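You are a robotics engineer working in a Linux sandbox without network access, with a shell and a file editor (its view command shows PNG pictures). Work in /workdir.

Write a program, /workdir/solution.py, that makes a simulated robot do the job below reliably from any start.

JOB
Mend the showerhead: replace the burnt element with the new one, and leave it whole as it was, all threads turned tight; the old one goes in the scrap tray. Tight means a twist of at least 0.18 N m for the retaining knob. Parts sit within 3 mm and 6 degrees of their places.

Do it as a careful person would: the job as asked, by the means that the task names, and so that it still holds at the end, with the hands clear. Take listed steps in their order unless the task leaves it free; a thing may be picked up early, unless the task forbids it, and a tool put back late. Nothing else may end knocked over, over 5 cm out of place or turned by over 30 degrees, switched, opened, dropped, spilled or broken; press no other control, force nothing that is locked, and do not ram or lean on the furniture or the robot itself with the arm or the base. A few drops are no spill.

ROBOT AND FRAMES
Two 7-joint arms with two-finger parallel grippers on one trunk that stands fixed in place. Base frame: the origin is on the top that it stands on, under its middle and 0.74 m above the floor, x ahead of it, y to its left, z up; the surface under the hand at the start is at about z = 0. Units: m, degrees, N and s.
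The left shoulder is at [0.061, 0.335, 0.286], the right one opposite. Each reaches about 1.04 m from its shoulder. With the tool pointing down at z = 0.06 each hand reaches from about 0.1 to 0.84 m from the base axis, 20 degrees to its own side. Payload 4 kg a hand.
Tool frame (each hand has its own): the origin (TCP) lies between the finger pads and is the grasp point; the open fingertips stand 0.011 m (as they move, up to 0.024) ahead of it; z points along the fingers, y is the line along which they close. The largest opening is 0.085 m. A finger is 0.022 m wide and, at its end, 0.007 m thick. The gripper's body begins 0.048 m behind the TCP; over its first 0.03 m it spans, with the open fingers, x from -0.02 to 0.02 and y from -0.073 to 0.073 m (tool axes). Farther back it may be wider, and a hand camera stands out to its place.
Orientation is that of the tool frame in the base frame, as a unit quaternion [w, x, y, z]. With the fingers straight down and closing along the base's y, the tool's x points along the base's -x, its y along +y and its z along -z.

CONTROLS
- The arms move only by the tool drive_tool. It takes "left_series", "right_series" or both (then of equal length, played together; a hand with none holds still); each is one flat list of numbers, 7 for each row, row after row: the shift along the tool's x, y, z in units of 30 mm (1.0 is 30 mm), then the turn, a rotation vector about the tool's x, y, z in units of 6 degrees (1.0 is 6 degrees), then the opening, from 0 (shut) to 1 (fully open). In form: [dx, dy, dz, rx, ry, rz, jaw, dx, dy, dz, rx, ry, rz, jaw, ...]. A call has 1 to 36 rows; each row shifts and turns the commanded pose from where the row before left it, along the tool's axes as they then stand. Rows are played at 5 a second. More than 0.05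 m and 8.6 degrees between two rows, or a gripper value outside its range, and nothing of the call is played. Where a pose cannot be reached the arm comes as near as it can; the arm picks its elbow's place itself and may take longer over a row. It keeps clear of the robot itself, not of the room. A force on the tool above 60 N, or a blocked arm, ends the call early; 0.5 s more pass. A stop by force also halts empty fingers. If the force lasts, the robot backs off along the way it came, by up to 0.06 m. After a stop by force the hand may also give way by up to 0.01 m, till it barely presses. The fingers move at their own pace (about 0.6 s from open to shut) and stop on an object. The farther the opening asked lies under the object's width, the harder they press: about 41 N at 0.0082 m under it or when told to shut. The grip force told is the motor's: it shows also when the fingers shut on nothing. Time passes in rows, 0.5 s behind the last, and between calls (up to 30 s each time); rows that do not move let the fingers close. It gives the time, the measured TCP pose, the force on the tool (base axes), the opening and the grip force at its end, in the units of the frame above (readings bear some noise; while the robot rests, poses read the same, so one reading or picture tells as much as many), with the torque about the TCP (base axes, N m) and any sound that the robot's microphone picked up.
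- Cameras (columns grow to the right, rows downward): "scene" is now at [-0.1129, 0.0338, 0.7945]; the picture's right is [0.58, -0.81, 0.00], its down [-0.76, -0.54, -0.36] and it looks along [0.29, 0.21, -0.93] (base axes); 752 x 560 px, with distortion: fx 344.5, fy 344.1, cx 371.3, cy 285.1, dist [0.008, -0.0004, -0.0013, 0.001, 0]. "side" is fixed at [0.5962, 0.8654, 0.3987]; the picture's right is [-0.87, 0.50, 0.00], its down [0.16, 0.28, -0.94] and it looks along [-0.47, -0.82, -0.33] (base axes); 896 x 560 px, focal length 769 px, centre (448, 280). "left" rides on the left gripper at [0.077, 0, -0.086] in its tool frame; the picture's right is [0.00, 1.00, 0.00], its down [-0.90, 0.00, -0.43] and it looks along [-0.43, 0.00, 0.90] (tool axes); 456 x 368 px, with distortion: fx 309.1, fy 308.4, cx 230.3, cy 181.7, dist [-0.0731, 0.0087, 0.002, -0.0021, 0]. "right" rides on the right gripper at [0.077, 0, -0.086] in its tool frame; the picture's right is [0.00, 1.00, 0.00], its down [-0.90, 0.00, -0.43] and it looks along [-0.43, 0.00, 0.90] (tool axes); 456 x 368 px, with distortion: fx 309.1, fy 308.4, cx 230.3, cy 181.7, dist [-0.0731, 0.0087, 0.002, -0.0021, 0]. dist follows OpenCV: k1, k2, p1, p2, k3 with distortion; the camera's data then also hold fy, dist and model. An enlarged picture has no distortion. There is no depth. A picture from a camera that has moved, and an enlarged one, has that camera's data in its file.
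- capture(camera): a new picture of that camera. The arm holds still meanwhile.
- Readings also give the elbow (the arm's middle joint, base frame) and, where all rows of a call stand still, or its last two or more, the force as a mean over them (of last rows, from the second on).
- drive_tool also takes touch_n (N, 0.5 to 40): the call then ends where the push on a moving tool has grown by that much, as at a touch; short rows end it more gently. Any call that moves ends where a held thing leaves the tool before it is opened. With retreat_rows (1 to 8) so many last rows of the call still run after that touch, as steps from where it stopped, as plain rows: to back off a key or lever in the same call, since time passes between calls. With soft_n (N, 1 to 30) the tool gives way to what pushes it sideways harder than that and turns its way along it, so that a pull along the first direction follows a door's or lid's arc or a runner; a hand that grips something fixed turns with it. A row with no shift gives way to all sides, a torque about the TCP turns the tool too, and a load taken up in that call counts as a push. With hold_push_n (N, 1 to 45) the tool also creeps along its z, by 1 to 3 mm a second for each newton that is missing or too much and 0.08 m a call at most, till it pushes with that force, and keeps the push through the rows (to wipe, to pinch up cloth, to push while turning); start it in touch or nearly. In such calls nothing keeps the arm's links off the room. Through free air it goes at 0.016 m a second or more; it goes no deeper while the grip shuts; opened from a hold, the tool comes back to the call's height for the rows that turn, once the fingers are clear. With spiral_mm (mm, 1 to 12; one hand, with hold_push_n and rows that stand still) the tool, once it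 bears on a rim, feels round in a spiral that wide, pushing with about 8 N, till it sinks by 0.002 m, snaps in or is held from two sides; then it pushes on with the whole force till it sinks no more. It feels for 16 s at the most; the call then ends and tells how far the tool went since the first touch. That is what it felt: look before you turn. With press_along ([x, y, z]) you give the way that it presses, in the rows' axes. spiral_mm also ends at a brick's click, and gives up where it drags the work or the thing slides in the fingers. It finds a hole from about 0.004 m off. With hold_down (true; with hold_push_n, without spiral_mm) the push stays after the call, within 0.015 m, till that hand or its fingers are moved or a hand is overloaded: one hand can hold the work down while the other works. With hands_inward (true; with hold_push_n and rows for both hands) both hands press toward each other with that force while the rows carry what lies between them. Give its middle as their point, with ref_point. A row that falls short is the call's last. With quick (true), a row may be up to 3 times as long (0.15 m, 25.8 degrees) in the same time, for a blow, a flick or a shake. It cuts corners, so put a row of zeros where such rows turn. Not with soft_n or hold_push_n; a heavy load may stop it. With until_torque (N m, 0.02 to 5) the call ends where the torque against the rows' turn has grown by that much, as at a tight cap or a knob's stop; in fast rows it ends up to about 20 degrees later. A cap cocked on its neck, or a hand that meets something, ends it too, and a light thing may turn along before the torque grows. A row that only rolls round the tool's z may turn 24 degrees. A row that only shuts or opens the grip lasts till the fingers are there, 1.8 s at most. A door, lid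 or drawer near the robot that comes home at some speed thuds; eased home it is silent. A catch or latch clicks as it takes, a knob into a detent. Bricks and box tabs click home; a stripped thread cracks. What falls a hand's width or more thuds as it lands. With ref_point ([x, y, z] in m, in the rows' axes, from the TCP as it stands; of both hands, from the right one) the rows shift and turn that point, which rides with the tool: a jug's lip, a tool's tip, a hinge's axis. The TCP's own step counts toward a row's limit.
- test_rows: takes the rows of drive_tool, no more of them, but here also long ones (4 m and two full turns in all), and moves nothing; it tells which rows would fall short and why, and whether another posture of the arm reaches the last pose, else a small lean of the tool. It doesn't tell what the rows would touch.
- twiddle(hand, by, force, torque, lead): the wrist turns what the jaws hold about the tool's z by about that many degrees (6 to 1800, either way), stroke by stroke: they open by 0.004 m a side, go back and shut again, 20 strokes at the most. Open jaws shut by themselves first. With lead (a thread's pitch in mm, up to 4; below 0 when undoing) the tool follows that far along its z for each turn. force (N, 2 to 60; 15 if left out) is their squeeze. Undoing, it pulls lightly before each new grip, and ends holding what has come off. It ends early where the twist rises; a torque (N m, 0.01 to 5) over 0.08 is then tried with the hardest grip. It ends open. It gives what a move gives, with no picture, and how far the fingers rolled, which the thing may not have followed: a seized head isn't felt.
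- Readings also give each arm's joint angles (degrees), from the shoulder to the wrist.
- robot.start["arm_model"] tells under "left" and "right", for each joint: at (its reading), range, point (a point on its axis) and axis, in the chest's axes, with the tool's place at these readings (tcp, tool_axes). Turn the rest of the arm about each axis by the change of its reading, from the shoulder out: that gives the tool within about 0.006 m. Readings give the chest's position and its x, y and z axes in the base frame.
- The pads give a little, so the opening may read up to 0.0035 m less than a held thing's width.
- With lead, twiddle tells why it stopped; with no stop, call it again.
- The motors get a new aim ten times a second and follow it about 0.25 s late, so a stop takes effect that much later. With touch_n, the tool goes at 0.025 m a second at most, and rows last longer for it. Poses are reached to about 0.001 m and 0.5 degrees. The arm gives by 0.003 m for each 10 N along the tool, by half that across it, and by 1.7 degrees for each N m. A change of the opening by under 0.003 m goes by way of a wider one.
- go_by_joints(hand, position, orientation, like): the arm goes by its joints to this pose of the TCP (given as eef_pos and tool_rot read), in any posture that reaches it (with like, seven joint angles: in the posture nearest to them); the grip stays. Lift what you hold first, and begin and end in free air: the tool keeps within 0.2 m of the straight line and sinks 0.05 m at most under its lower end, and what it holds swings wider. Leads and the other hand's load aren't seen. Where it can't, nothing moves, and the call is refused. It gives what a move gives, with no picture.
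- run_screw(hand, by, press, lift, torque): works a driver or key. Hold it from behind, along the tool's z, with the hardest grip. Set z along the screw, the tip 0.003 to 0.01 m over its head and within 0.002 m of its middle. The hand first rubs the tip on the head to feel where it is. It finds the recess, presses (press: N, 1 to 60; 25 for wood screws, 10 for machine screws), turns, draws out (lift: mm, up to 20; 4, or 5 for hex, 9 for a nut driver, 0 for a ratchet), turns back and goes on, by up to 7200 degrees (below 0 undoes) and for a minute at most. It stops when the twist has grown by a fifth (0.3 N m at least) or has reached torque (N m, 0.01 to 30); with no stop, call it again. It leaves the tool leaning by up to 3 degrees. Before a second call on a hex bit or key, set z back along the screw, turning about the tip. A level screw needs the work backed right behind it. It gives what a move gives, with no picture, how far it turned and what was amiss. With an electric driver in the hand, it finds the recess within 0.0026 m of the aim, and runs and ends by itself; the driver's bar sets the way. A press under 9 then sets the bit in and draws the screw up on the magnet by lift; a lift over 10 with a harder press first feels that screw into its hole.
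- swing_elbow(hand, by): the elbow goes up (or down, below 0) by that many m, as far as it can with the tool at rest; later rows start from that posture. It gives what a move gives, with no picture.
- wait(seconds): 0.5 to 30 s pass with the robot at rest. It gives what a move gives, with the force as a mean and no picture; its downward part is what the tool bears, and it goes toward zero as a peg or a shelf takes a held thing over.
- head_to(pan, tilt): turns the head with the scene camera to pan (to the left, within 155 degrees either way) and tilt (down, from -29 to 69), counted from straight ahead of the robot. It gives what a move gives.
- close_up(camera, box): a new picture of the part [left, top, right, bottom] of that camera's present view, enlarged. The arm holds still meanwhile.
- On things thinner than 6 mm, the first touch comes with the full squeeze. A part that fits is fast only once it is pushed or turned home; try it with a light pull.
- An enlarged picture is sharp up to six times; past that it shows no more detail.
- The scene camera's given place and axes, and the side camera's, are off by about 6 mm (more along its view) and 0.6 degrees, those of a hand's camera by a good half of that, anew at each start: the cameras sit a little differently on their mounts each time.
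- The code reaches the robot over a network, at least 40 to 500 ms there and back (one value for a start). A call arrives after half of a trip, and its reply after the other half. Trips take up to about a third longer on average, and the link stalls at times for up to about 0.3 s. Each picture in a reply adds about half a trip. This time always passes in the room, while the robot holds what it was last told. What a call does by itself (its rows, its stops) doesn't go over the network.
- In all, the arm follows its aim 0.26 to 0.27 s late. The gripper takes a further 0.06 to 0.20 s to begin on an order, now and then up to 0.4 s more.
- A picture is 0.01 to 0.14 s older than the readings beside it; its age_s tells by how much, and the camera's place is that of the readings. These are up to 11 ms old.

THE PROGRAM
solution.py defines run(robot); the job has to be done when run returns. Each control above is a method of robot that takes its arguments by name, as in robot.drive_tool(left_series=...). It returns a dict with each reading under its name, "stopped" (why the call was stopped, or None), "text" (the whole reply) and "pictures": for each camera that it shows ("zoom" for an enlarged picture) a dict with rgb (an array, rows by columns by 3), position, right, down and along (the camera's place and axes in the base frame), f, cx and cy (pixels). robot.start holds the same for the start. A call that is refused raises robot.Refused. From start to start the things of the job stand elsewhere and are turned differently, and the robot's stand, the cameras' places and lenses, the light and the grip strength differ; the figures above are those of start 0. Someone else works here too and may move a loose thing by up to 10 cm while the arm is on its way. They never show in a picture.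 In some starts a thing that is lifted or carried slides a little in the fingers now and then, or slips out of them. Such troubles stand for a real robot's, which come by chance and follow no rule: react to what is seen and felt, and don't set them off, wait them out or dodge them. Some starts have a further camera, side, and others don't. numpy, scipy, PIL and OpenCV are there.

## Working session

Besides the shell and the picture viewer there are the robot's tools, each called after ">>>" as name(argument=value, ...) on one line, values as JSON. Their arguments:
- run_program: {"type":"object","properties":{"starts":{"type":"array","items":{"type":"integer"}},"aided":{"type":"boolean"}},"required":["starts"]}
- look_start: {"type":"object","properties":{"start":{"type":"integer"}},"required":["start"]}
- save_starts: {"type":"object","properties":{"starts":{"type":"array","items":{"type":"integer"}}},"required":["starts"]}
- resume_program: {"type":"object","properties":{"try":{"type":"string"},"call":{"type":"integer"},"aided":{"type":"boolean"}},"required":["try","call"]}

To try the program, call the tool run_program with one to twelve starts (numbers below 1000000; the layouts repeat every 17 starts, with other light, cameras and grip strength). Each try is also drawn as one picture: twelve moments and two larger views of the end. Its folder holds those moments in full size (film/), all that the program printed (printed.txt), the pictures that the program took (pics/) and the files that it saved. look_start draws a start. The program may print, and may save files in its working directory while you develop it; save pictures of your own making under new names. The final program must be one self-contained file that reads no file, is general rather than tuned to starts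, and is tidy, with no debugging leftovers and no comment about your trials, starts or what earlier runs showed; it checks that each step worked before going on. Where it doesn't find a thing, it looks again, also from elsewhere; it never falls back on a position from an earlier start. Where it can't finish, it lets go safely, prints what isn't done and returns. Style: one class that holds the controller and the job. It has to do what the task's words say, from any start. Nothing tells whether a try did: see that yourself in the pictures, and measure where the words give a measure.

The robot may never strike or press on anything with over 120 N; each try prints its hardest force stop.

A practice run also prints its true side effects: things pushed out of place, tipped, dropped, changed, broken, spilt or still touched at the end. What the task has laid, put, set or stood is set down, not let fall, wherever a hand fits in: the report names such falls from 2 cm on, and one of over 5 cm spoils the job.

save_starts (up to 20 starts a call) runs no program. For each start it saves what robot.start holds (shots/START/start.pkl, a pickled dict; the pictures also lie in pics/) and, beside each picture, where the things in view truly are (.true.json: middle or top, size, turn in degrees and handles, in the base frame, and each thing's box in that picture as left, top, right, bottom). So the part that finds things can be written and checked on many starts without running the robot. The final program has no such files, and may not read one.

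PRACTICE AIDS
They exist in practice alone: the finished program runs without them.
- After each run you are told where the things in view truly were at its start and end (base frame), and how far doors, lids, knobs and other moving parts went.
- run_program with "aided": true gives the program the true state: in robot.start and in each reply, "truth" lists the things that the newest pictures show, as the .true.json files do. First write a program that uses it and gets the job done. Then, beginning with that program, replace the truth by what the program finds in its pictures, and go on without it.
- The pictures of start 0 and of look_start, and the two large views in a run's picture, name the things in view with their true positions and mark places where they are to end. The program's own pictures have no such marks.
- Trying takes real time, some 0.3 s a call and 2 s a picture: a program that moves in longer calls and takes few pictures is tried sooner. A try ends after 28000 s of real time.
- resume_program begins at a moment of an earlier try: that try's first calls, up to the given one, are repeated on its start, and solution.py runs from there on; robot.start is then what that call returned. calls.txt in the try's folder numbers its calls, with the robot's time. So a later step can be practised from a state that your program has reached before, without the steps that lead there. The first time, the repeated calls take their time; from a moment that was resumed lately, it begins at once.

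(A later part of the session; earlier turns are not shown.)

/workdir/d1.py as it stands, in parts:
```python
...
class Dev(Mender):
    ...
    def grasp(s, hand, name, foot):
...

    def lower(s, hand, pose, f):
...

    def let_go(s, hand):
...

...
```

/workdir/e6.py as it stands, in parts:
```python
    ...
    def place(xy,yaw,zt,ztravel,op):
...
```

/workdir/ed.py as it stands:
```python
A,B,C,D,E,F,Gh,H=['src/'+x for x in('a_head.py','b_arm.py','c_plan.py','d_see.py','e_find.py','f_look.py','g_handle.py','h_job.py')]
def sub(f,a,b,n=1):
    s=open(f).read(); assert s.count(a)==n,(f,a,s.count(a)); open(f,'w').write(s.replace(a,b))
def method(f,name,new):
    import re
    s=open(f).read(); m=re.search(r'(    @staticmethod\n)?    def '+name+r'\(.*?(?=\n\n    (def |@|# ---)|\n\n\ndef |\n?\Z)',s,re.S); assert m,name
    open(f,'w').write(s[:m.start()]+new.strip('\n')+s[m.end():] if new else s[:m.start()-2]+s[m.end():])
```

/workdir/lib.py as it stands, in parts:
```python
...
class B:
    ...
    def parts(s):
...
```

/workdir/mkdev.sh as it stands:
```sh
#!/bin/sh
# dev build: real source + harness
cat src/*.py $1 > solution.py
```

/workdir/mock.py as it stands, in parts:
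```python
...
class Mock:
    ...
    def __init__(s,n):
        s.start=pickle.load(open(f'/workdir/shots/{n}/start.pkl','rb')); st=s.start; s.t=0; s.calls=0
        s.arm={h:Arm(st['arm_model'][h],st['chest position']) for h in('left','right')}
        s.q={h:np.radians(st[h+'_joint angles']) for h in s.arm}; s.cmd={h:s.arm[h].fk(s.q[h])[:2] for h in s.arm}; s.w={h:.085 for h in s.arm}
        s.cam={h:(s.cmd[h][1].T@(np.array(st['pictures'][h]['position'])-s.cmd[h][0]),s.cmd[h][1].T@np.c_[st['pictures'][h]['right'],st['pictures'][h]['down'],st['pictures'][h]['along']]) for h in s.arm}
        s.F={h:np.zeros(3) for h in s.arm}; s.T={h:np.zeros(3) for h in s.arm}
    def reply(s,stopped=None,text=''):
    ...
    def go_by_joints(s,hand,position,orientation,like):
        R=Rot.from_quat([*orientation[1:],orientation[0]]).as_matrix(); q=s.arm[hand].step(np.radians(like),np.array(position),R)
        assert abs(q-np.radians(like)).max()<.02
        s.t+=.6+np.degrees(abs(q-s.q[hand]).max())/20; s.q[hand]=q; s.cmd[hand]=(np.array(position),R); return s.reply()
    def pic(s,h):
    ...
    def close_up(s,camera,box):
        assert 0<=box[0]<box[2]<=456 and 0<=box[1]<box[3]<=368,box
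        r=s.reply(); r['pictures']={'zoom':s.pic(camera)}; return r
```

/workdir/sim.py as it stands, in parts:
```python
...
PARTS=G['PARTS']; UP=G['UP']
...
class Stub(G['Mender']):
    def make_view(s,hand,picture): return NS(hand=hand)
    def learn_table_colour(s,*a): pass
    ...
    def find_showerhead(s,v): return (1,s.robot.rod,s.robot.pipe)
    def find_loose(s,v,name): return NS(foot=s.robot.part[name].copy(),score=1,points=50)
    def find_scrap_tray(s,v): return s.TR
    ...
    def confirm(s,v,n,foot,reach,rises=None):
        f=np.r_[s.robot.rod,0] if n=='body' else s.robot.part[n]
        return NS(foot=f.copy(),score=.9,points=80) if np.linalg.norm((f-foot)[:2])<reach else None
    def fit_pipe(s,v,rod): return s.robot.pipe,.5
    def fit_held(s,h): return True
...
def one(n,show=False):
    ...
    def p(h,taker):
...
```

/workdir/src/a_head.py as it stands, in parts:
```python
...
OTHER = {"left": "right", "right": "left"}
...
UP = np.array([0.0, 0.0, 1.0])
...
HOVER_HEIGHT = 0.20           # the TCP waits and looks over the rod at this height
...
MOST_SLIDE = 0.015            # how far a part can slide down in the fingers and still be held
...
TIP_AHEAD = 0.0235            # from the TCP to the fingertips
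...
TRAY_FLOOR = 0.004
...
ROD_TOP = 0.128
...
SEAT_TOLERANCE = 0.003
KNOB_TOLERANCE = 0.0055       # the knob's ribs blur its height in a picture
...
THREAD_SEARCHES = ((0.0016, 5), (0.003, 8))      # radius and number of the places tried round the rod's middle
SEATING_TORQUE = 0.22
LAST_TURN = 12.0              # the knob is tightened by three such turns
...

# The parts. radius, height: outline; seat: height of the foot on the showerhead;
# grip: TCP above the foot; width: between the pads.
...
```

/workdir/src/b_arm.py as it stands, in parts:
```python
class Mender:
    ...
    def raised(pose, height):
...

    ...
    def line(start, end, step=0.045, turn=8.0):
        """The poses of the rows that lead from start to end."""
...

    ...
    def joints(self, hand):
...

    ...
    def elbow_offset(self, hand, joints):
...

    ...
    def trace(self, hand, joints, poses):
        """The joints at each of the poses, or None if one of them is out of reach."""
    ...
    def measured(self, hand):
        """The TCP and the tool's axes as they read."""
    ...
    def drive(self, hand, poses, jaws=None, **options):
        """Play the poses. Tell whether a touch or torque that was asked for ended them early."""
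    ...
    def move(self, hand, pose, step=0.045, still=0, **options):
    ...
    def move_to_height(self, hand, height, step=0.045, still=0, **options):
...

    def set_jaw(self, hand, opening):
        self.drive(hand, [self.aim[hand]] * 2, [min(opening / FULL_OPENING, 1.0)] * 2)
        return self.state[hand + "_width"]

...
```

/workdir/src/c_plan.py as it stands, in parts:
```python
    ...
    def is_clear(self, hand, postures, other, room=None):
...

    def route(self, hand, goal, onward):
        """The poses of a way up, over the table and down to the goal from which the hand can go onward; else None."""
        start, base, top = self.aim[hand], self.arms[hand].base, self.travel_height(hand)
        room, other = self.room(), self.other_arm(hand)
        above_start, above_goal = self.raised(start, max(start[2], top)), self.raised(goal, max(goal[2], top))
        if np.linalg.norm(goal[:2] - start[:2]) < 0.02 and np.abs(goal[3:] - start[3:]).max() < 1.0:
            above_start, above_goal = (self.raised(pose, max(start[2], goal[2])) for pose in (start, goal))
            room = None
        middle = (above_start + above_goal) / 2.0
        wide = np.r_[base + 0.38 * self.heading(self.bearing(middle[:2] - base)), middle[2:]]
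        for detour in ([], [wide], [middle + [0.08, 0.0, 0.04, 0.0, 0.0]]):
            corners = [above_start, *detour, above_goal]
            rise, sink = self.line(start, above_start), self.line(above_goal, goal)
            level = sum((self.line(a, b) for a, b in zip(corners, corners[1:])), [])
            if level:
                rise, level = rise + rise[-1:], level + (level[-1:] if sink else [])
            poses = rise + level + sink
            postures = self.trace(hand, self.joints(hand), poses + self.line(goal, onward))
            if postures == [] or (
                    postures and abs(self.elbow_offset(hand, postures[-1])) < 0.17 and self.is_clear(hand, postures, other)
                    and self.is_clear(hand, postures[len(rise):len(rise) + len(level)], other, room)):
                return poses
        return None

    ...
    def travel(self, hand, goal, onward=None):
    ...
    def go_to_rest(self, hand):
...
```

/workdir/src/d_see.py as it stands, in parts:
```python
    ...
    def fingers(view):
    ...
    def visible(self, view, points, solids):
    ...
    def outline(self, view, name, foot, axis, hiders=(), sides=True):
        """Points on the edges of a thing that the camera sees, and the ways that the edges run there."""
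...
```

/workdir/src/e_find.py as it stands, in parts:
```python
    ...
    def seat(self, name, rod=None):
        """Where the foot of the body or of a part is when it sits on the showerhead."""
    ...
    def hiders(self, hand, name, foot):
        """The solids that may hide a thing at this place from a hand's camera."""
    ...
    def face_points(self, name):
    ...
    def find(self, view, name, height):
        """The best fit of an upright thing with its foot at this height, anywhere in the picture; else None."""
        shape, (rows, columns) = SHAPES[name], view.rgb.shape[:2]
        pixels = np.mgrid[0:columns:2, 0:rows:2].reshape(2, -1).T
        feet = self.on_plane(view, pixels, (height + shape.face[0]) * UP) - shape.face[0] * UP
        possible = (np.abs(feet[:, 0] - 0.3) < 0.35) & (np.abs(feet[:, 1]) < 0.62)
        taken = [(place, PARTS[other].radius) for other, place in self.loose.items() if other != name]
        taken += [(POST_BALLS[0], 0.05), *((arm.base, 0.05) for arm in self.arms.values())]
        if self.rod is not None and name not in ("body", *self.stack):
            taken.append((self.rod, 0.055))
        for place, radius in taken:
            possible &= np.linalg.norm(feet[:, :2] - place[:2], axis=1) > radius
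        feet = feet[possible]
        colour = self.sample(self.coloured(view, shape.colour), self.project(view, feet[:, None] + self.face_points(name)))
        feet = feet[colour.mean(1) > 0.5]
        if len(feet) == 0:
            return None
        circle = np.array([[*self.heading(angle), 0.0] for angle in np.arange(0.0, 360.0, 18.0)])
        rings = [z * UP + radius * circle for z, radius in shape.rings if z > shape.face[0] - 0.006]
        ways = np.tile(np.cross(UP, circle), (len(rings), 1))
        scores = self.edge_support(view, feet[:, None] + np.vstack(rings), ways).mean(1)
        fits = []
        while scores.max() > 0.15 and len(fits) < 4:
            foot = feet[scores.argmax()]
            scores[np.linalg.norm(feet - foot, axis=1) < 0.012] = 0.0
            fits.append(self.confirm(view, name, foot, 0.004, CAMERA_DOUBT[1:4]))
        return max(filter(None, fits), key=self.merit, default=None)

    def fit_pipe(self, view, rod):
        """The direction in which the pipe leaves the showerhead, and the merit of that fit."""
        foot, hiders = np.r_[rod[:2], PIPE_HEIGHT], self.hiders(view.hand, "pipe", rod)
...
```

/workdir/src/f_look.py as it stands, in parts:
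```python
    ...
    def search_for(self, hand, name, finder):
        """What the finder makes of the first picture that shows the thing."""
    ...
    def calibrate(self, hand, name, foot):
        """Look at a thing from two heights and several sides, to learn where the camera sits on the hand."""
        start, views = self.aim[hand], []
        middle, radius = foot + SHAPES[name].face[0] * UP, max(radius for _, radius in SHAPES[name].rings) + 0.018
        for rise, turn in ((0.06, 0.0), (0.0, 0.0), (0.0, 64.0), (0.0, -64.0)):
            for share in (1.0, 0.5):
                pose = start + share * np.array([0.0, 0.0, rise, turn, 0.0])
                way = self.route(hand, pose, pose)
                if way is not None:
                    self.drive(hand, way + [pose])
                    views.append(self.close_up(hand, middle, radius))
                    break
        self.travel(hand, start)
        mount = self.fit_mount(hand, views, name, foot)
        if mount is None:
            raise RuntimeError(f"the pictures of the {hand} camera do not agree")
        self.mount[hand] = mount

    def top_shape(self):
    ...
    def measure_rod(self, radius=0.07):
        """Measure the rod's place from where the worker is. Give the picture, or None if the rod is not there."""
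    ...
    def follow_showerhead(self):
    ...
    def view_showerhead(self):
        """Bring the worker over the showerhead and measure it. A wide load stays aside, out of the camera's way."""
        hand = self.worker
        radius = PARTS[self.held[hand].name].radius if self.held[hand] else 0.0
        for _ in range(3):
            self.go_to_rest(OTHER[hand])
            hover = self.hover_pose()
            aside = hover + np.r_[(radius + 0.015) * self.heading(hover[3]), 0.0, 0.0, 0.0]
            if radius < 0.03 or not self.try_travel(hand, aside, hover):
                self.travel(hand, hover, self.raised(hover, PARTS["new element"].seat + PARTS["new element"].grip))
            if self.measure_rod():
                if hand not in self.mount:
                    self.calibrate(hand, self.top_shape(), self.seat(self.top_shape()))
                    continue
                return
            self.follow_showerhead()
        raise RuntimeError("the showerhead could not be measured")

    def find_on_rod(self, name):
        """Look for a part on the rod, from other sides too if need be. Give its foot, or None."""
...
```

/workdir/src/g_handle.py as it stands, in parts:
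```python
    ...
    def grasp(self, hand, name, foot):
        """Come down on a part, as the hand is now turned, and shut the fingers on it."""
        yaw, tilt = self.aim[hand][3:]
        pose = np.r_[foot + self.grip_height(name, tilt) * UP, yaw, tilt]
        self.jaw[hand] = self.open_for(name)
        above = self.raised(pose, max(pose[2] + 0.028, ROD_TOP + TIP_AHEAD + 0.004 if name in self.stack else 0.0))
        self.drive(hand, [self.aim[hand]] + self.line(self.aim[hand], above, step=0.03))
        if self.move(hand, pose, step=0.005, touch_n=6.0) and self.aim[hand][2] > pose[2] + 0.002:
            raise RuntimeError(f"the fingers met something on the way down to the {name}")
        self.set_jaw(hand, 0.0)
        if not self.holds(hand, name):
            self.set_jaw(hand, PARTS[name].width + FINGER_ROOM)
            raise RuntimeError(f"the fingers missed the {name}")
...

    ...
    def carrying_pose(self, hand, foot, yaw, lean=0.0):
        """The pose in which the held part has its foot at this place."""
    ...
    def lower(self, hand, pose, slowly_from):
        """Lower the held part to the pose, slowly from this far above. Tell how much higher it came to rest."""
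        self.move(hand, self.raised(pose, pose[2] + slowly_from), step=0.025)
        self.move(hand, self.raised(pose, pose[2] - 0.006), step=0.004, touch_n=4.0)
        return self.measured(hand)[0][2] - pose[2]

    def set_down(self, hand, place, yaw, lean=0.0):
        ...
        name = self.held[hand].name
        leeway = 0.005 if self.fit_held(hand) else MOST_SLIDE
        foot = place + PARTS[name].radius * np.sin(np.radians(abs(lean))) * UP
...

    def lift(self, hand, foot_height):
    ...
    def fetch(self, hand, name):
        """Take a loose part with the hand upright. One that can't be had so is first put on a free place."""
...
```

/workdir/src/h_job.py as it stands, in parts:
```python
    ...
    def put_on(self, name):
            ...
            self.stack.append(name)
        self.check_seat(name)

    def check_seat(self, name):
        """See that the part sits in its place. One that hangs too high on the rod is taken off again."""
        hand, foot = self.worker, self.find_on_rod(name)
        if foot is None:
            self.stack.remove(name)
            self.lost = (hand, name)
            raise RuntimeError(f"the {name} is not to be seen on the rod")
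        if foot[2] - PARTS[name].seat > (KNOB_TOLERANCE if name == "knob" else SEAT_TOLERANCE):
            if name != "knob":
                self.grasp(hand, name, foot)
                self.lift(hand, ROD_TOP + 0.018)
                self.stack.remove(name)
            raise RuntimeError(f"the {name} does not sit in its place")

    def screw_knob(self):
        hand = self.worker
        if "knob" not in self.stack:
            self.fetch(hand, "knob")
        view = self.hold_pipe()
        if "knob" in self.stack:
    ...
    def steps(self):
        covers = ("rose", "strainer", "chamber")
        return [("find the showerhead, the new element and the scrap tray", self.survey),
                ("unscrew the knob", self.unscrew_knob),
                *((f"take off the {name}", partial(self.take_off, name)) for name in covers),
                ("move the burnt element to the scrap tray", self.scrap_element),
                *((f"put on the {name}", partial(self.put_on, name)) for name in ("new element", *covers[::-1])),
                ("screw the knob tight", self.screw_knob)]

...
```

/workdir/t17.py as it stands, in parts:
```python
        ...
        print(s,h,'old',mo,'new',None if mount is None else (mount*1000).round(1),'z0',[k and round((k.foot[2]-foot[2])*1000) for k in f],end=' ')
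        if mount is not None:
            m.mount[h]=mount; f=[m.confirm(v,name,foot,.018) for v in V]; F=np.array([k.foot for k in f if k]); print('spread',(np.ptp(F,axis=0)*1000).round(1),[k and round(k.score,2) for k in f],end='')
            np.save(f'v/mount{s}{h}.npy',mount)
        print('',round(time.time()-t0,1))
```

```bash
cd /workdir; cat > e2.py <<'E'
from ed import *
sub(B,'''    def set_jaw(self, hand, opening):''','''    def ease_down(self, hand, pose):
        """Come down to a pose in free air, at the end in short rows, and learn how far the hand has drifted on its way."""
        above = self.raised(pose, pose[2] + 0.012)
        self.drive(hand, self.line(self.aim[hand], above, step=0.03) + self.line(above, pose, step=0.002))
        self.sent[hand] = (self.measured(hand)[0], self.sent[hand][1])

    def set_jaw(self, hand, opening):''')
sub(Gh,'''        above = self.raised(pose, max(pose[2] + 0.028, ROD_TOP + TIP_AHEAD + 0.004 if name in self.stack else 0.0))
        self.drive(hand, [self.aim[hand]] + self.line(self.aim[hand], above, step=0.03))
''','''        over_rod = ROD_TOP + TIP_AHEAD + 0.004 if name in self.stack else 0.0
        self.ease_down(hand, self.raised(pose, max(pose[2] + 0.028, over_rod)))
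''')
sub(Gh,"        self.move(hand, self.raised(pose, pose[2] + slowly_from), step=0.025)\n","        self.ease_down(hand, self.raised(pose, pose[2] + slowly_from))\n")
method(Gh,'pick_up','''
    def hover_over(self, hand, name, pose):
        """Go over a loose part, so low that a leaning hand's camera has it in view. Give its fit, or None."""
        foot, part = self.loose[name], PARTS[name]
        in_view = pose[2] + 0.06 / max(np.sin(np.radians(-pose[4])), 0.1)
        self.go_to_rest(OTHER[hand])
        self.travel(hand, self.raised(pose, min(HOVER_HEIGHT, in_view)), pose)
        view = self.close_up(hand, foot + part.height * UP, part.radius + 0.03)
        return self.confirm(view, name, foot, 0.016, [-0.001, 0.001] if hand in self.mount else None)

    def pick_up(self, hand, name, pose):
        """Look at a loose part and take it, unless it turns out to be elsewhere."""
        expected, found = self.loose[name], self.hover_over(hand, name, pose)
        if found and hand not in self.mount:
            self.calibrate(hand, name, np.r_[found.foot[:2], expected[2]])
            found = self.hover_over(hand, name, pose)
        if not found:
            found = self.search_for(hand, name, partial(self.find_loose, name=name))
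            self.loose[name] = found.foot
            if np.linalg.norm(found.foot[:2] - expected[:2]) > 0.008:
                return
            found = self.hover_over(hand, name, pose) or found
        foot = np.r_[found.foot[:2], np.clip(found.foot[2], 0.0, TRAY_FLOOR)]
        self.grasp(hand, name, foot)
        del self.loose[name]
        self.lift(hand, foot[2] + 0.03)
''')
sub(Gh,"leeway = 0.005 if self.fit_held(hand) else MOST_SLIDE","leeway = 0.005 if hand in self.mount and self.fit_held(hand) else MOST_SLIDE")
sub(F,'''        if mount is None:
            raise RuntimeError(f"the pictures of the {hand} camera do not agree")
        self.mount[hand] = mount
''','''        if mount is not None:
            self.mount[hand] = mount
''')
sub(F,'''            if self.measure_rod():
                if hand not in self.mount:
                    self.calibrate(hand, self.top_shape(), self.seat(self.top_shape()))
                    continue
                return
            self.follow_showerhead()
''','''            if not self.measure_rod():
                self.follow_showerhead()
            elif hand in self.mount:
                return
            else:
                self.calibrate(hand, self.top_shape(), self.seat(self.top_shape()))
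''')
method(H,'put_on','''
    def slide_onto_rod(self, name):
        """Lower the held part over the rod. If it comes to rest on the rod's tip, try again, also beside its middle."""
        hand = self.worker
        for aside in ROD_SEARCH:
            self.view_showerhead()
            self.fit_held(hand)
            pose = self.carrying_pose(hand, self.seat(name, self.rod + aside), self.rod_yaw)
            if self.lower(hand, pose, ROD_TOP + 0.018 - PARTS[name].seat) < MOST_SLIDE:
                return
            self.lift(hand, ROD_TOP + 0.018)
        raise RuntimeError(f"the {name} did not go onto the rod")

    def push_home(self):
        """Press the held element into its catch."""
        self.move_to_height(self.worker, self.aim[self.worker][2] - 0.012, step=0.002, touch_n=20.0)

    def put_on(self, name):
        if name not in self.stack:
            self.fetch(self.worker, name)
            self.slide_onto_rod(name)
            self.stack.append(name)
            if name == "new element":
                self.push_home()
            self.let_go(self.worker)
        self.check_seat(name)
''')
method(H,'check_seat','''
    def check_seat(self, name):
        """See that the part sits in its place. If it is too high, an element is pressed again and a cover taken off."""
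        hand, foot = self.worker, self.find_on_rod(name)
        if foot is None:
            self.stack.remove(name)
            self.lost = (hand, name)
            raise RuntimeError(f"the {name} is not to be seen on the rod")
        if foot[2] - PARTS[name].seat < (KNOB_TOLERANCE if name == "knob" else SEAT_TOLERANCE):
            return
        if name == "new element":
            self.grasp(hand, name, foot)
            self.push_home()
        elif name in COVERS:
            self.grasp(hand, name, foot)
            self.lift(hand, ROD_TOP + 0.018)
            self.stack.remove(name)
        raise RuntimeError(f"the {name} does not sit in its place")
''')
sub(H,'''        covers = ("rose", "strainer", "chamber")
''','')
sub(H,"for name in covers)","for name in COVERS)")
sub(H,"*covers[::-1]","*COVERS[::-1]")
sub(A,'''SEATING_TORQUE = 0.22''','''ROD_SEARCH = 0.002 * np.array([[0, 0], [0, 0], [1, 0], [-1, 0], [0, 1], [0, -1]])      # the same for the other parts
SEATING_TORQUE = 0.22''')
sub(A,'''# The parts. radius''','''COVERS = ("rose", "strainer", "chamber")      # what lies between the knob and the element, from the top

# The parts. radius''')
# mock: drift and real visibility
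sub('mock.py',"s.q[hand]=q; s.cmd[hand]=(np.array(position),R); return s.reply()","s.q[hand]=q; s.cmd[hand]=(np.array(position),Rot.from_rotvec(np.radians(s.rng.normal(0,.15,3))).as_matrix()@R); return s.reply()")
sub('mock.py',"s.t=0; s.calls=0","s.t=0; s.calls=0; s.rng=np.random.default_rng(n)")
sub('mock.py',"r=s.reply(); r['pictures']={'zoom':s.pic(camera)}; return r","r=s.reply(); d=s.pic(camera); k=456/(box[2]-box[0]); d.update(f=d['f']*k,cx=(d['cx']-box[0])*k,cy=(d['cy']-box[1])*k); r['pictures']={'zoom':d}; return r")
sub('sim.py',"    def make_view(s,hand,picture): return NS(hand=hand)","""    def make_view(s,hand,p): return NS(hand=hand,rgb=p['rgb'],focal=np.array([p['f']]*2),centre=np.array([p['cx'],p['cy']]),origin=np.array(p['position']),axes=np.c_[p['right'],p['down'],p['along']],tool=s.measured(hand),width=s.state[hand+'_width'])
    def sees(s,v,n,f):
        k=len(s.outline(v,n,f,UP,s.hiders(v.hand,n,f))[0]); p=f+s.face_points(n)
        return k>=25 and s.visible(v,p,[*s.fingers(v),*s.hiders(v.hand,n,f)]).sum()>=3""")
sub('sim.py',"return NS(foot=s.robot.part[name].copy(),score=1,points=50)","return NS(foot=s.robot.part[name].copy(),score=1,points=50) if s.tray is None or s.sees(v,name,s.robot.part[name]) else None")
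sub('sim.py',"        return NS(foot=f.copy(),score=.9,points=80) if np.linalg.norm((f-foot)[:2])<reach else None","""        near=np.linalg.norm((f-foot)[:2])<reach
        if near and not s.sees(v,n,f): print('HIDDEN',n,s.aim[v.hand][3:].round()); return None
        return NS(foot=f.copy(),score=.9,points=80) if near else None""")
E
python e2.py; python -m pyflakes <(cat src/*.py); (python sim.py 17 18 19 20 21 22 23 24 > v/s1.txt 2>&1 &  python sim.py 25 26 27 28 29 30 31 32 33 > v/s2.txt 2>&1; wait); cat v/s1.txt v/s2.txt | cut -c1-170
```

```text
17 The showerhead is mended.
    right 667 s 350 calls 27 cpu (0.0022, 'right', 216) 34jjj calr4 200jjj 19 19 22 49jjj call4 69jj 24 21 22 179jjj
18 The showerhead is mended.
    right 553 s 272 calls 16 cpu (0.0322, 'right', 278) 34jjj calr4 163jjj 18 18 21 47jjj 26 23 21 21 154jjj
19 The showerhead is mended.
    right 557 s 273 calls 14 cpu (0.0313, 'right', 280) 35jjj calr4 163jjj 18 18 21 48jjj 26 24 21 21 155jjj
20 The showerhead is mended.
    right 549 s 270 calls 15 cpu (0.0321, 'right', 275) 35jjj calr4 161jjj 19 19 21 44jjj 24 24 22 22 150jjj
21 Traceback (most recent call last):
  File "/workdir/sim.py", line 94, in <module>
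    sheet([one(n) for n in ns],'v/a.png',4,480,labels=ns)
           ~~~^^^
  File "/workdir/sim.py", line 85, in one
    t0=time.time(); print(n,end=' '); m.mend(); print('   ',m.worker,round(w.t),'s',w.calls,'calls',round(time.time()-t0),'cpu',w.gap,*m.log)
                                      ~~~~~~^^
  File "src", line 1884, in mend
  File "/workdir/sim.py", line 70, in do_step
    t=s.robot.t; s.J=0; r=super().do_step(a); s.log.append(f'{s.robot.t-t:.0f}'+'j'*s.J); return r
                          ~~~~~~~~~~~~~~~^^^
  File "src", line 1877, in do_step
  File "src", line 1863, in attempt
  File "src", line 1769, in put_on
  File "src", line 1754, in slide_onto_rod
  File "src", line 1285, in view_showerhead
  File "src", line 537, in travel
  File "src", line 533, in try_travel
  File "src", line 413, in drive
  File "src", line 378, in call
  File "/workdir/mock.py", line 35, in drive_tool
    lo,hi=s.arm[h].rng.T; assert np.all((s.q[h]>lo)&(s.q[h]<hi)),(h,np.degrees(s.q[h]))
                                 ~~~~~~^^^^^^^^^^^^^^^^^^^^^^^^^
AssertionError: ('right', array([-181.9297,  -35.4368, -201.952 ,  122.0612,  -47.2683,   57.4186,   49.7523]))
25 The showerhead is mended.
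    right 569 s 277 calls 19 cpu (0.0269, 'right', 75) 35jjj calr4 163jjj 18 19 21 54jjjj 32j 22 22 22 153jjj
26 The showerhead is mended.
    right 557 s 270 calls 18 cpu (0.0169, 'right', 366) 35jjj calr4 163jjj 19 20 22 47jjj 24 24 22 22 152jjj
27 The showerhead is mended.
    right 551 s 272 calls 14 cpu (0.0375, 'right', 276) 34jjj calr4 162jjj 18 18 20 47jjj 25 22 21 22 153jjj
28 The showerhead is mended.
    right 573 s 275 calls 13 cpu (0.0272, 'right', 72) 34jjj calr4 171jjj 18 19 21 49jjj 25 22 22 22 162jjj
29 The showerhead is mended.
    left 558 s 272 calls 14 cpu (0.0308, 'left', 283) 35jjj call4 167jjjj 18 19 21 46jjj 24 24 21 22 151jjj
30 The showerhead is mended.
    right 570 s 283 calls 23 cpu (0.0255, 'right', 331) 34jjj calr4 161jjj 19 19 21 45jjj 47 23 21 22 152jjj
31 The showerhead is mended.
    right 577 s 277 calls 20 cpu (0.0267, 'right', 81) 35jjj calr4 163jjj 18 19 26j 54jjj 27 27j 23 21 156jjj
32 The showerhead is mended.
    right 568 s 280 calls 21 cpu (0.0285, 'right', 310) 34jjj calr4 162jjj 19 19 21 45jjj 43 24 20 22 151jjj
33 The showerhead is mended.
    right 570 s 283 calls 19 cpu (0.0053, 'right', 46) 34jjj calr4 163jjj 19 19 20 47jjj 42 23 20 22 153jjj
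python3.13: No module named pyflakes
```

```bash
cd /workdir; cat > t30.py <<'E'
from sim import *
R=Stub.route
def route(s,hand,goal,onward):
    p=R(s,hand,goal,onward)
    if p:
        q=np.degrees(s.trace(hand,s.joints(hand),p)); d=abs(np.diff(np.vstack([np.degrees(s.joints(hand)),q]),axis=0)).max()
        s.lastq=(s.aim[hand],goal,q,p); 
        if d>20: print('big',hand,round(d),s.aim[hand],goal)
    return p
Stub.route=route
import traceback
for n in map(int,sys.argv[1:]):
    try: one(n)
    except AssertionError:
        tb=sys.exc_info()[2]
        while 'm' not in tb.tb_frame.f_locals or not hasattr(tb.tb_frame.f_locals['m'],'lastq'): tb=tb.tb_next
        m=tb.tb_frame.f_locals['m']; print(m.lastq[:2],m.arms['right'].base); print(np.c_[np.array(m.lastq[3])[:,:3]*1000,m.lastq[2]].round())
E
python t30.py 21; cat kin.py
```

```text
21 big right 32 [  0.1503  -0.1101   0.088  227.7601   0.    ] [  0.2808  -0.1014   0.213  205.9976   0.    ]
(array([  0.1503,  -0.1101,   0.088 , 227.7601,   0.    ]), array([  0.2808,  -0.1014,   0.213 , 205.9976,   0.    ])) [ 0.06   -0.3301]
[[ 150. -110.  130.  -63.  -18. -114.  136.  -26.   39.   16.]
 [ 150. -110.  171.  -49.  -11. -104.  132.  -14.   47.    3.]
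 [ 150. -110.  213.  -29.    5.  -98.  127.    6.   54.  -25.]
 [ 150. -110.  213.  -29.    5.  -98.  127.    6.   54.  -25.]
 [ 182.  -87.  213.  -48.  -14.  -96.  122.  -17.   58.    7.]
 [ 213.  -64.  213.  -63.  -19. -104.  117.  -22.   60.   12.]
 [ 245.  -41.  213.  -73.  -24. -108.  111.  -26.   63.   15.]
 [ 277.  -18.  213.  -80.  -29. -111.  105.  -30.   67.   16.]
 [ 279.  -60.  213.  -79.  -26. -107.  111.  -28.   64.   15.]
 [ 281. -101.  213.  -78.  -23. -102.  115.  -25.   62.   13.]]
import numpy as np, pickle
from scipy.spatial.transform import Rotation as Rot
class Arm:
    def __init__(s,m,chest=(0,0,0.2858)):
        s.at=np.radians(m['at']); s.pt=np.array(m['point'])+chest; s.ax=np.array(m['axis']); s.ax/=np.linalg.norm(s.ax,axis=1)[:,None]
        s.tcp=np.array(m['tcp'])+chest; s.R=np.array(m['tool_axes']).T; s.rng=np.radians(m['range'])
    def fk(s,q):
        R=np.eye(3); t=np.zeros(3); P=[];A=[]
        for i in range(7):
            p=R@s.pt[i]+t; a=R@s.ax[i]; P.append(p);A.append(a)
            Q=Rot.from_rotvec(a*(q[i]-s.at[i])).as_matrix(); R=Q@R; t=Q@(t-p)+p
        return R@s.tcp+t,R@s.R,np.array(P),np.array(A)
    def step(s,q,p,R,w=np.ones(7),it=3,null=None):
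        for _ in range(it):
            pc,Rc,P,A=s.fk(q)
            e=np.r_[p-pc,Rot.from_matrix(R@Rc.T).as_rotvec()]
            J=np.vstack([np.cross(A,pc-P).T,A.T])*w
            q=q+w*(J.T@np.linalg.solve(J@J.T+1e-6*np.eye(6),e))
        return q
```

```bash
cd /workdir; cat > e3.py <<'E'
from ed import *
sub(C,'''                    postures and abs(self.elbow_offset(hand, postures[-1])) < 0.17 and self.is_clear(hand, postures, other)
''','''                    postures and self.is_relaxed(hand, postures[-1]) and self.is_clear(hand, postures, other)
''')
sub(C,'''    def route(self, hand, goal, onward):''','''    def is_relaxed(self, hand, joints):
        """Whether the elbow is about upward and the upper arm not twisted far."""
        return abs(self.elbow_offset(hand, joints)) < 0.17 and abs(joints[2]) < np.radians(95.0)

    def route(self, hand, goal, onward):''')
sub(C,'''default=None)


    def hold_merit''','''default=None)

    def hold_merit''')
E
python e3.py; (python t30.py 21 22 23 24 34 35 > v/s1.txt 2>&1 &  python t30.py 36 37 38 39 40 17 31 > v/s2.txt 2>&1; wait); cat v/s1.txt v/s2.txt | cut -c1-170
```

```text
21 big right 28 [  0.1503  -0.1101   0.088  227.7601   0.    ] [  0.2808  -0.1014   0.213  205.9976   0.    ]
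The showerhead is mended.
    right 576 s 277 calls 25 cpu (0.0164, 'right', 80) 35jjj calr4 165jjj 18 18 24j 56jjj 25 27j 21 21 159jjj
22 The showerhead is mended.
    right 615 s 313 calls 30 cpu (0.0023, 'right', 184) 34jjj calr4 169jjj 18 19 21 49jjj call4 69jj 22 23 22 160jjj
23 The showerhead is mended.
    left 586 s 285 calls 37 cpu (0.0201, 'left', 321) 33jjj call4 170jjjj 18 18 22 50jjj 44 26 21 22 155jjj
24 The showerhead is mended.
    right 561 s 274 calls 24 cpu (0.0377, 'right', 279) 34jjj calr4 163jjj 18 19 21 51jjjj 25 24 22 21 157jjj
34 The showerhead is mended.
    right 670 s 353 calls 33 cpu (0.0013, 'right', 216) 34jjj calr4 201jjj 18 19 21 50jjj call4 70jj 23 22 22 181jjj
35 The showerhead is mended.
    right 555 s 272 calls 23 cpu (0.0255, 'right', 314) 34jjj calr4 163jjj 18 18 21 48jjj 26 24 21 21 154jjj
36 The showerhead is mended.
    right 557 s 273 calls 24 cpu (0.0303, 'right', 279) 35jjj calr4 163jjj 18 19 21 48jjj 26 23 22 22 154jjj
37 The showerhead is mended.
    right 550 s 270 calls 33 cpu (0.0322, 'right', 276) 35jjj calr4 161jjj 19 19 21 46jjj 24 23 22 23 150jjj
38 The showerhead is mended.
    left 562 s 275 calls 24 cpu (0.0273, 'left', 531) 35jjj call4 170jjjj 18 18 20 48jjj 25 23 20 21 156jjj
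39 The showerhead is mended.
    right 614 s 313 calls 28 cpu (0.0036, 'right', 184) 34jjj calr4 169jjj 18 19 21 48jjj call4 69jj 23 22 22 159jjj
40 The showerhead is mended.
    left 583 s 285 calls 35 cpu (0.0124, 'left', 320) 33jjj call4 170jjjj 18 18 20 48jjj 47 22 20 22 155jjj
17 The showerhead is mended.
    right 667 s 350 calls 36 cpu (0.0022, 'right', 216) 34jjj calr4 200jjj 19 19 22 49jjj call4 69jj 24 21 22 179jjj
31 big right 30 [  0.1205  -0.1008   0.088  235.3669   0.    ] [  0.1953   0.05     0.213  230.3901   0.    ]
The showerhead is mended.
    right 577 s 277 calls 25 cpu (0.0267, 'right', 81) 35jjj calr4 163jjj 18 19 26j 54jjj 27 27j 23 21 156jjj
```

```bash
cd /workdir; ./mkdev.sh d1.py
```

```text
(no output)
```

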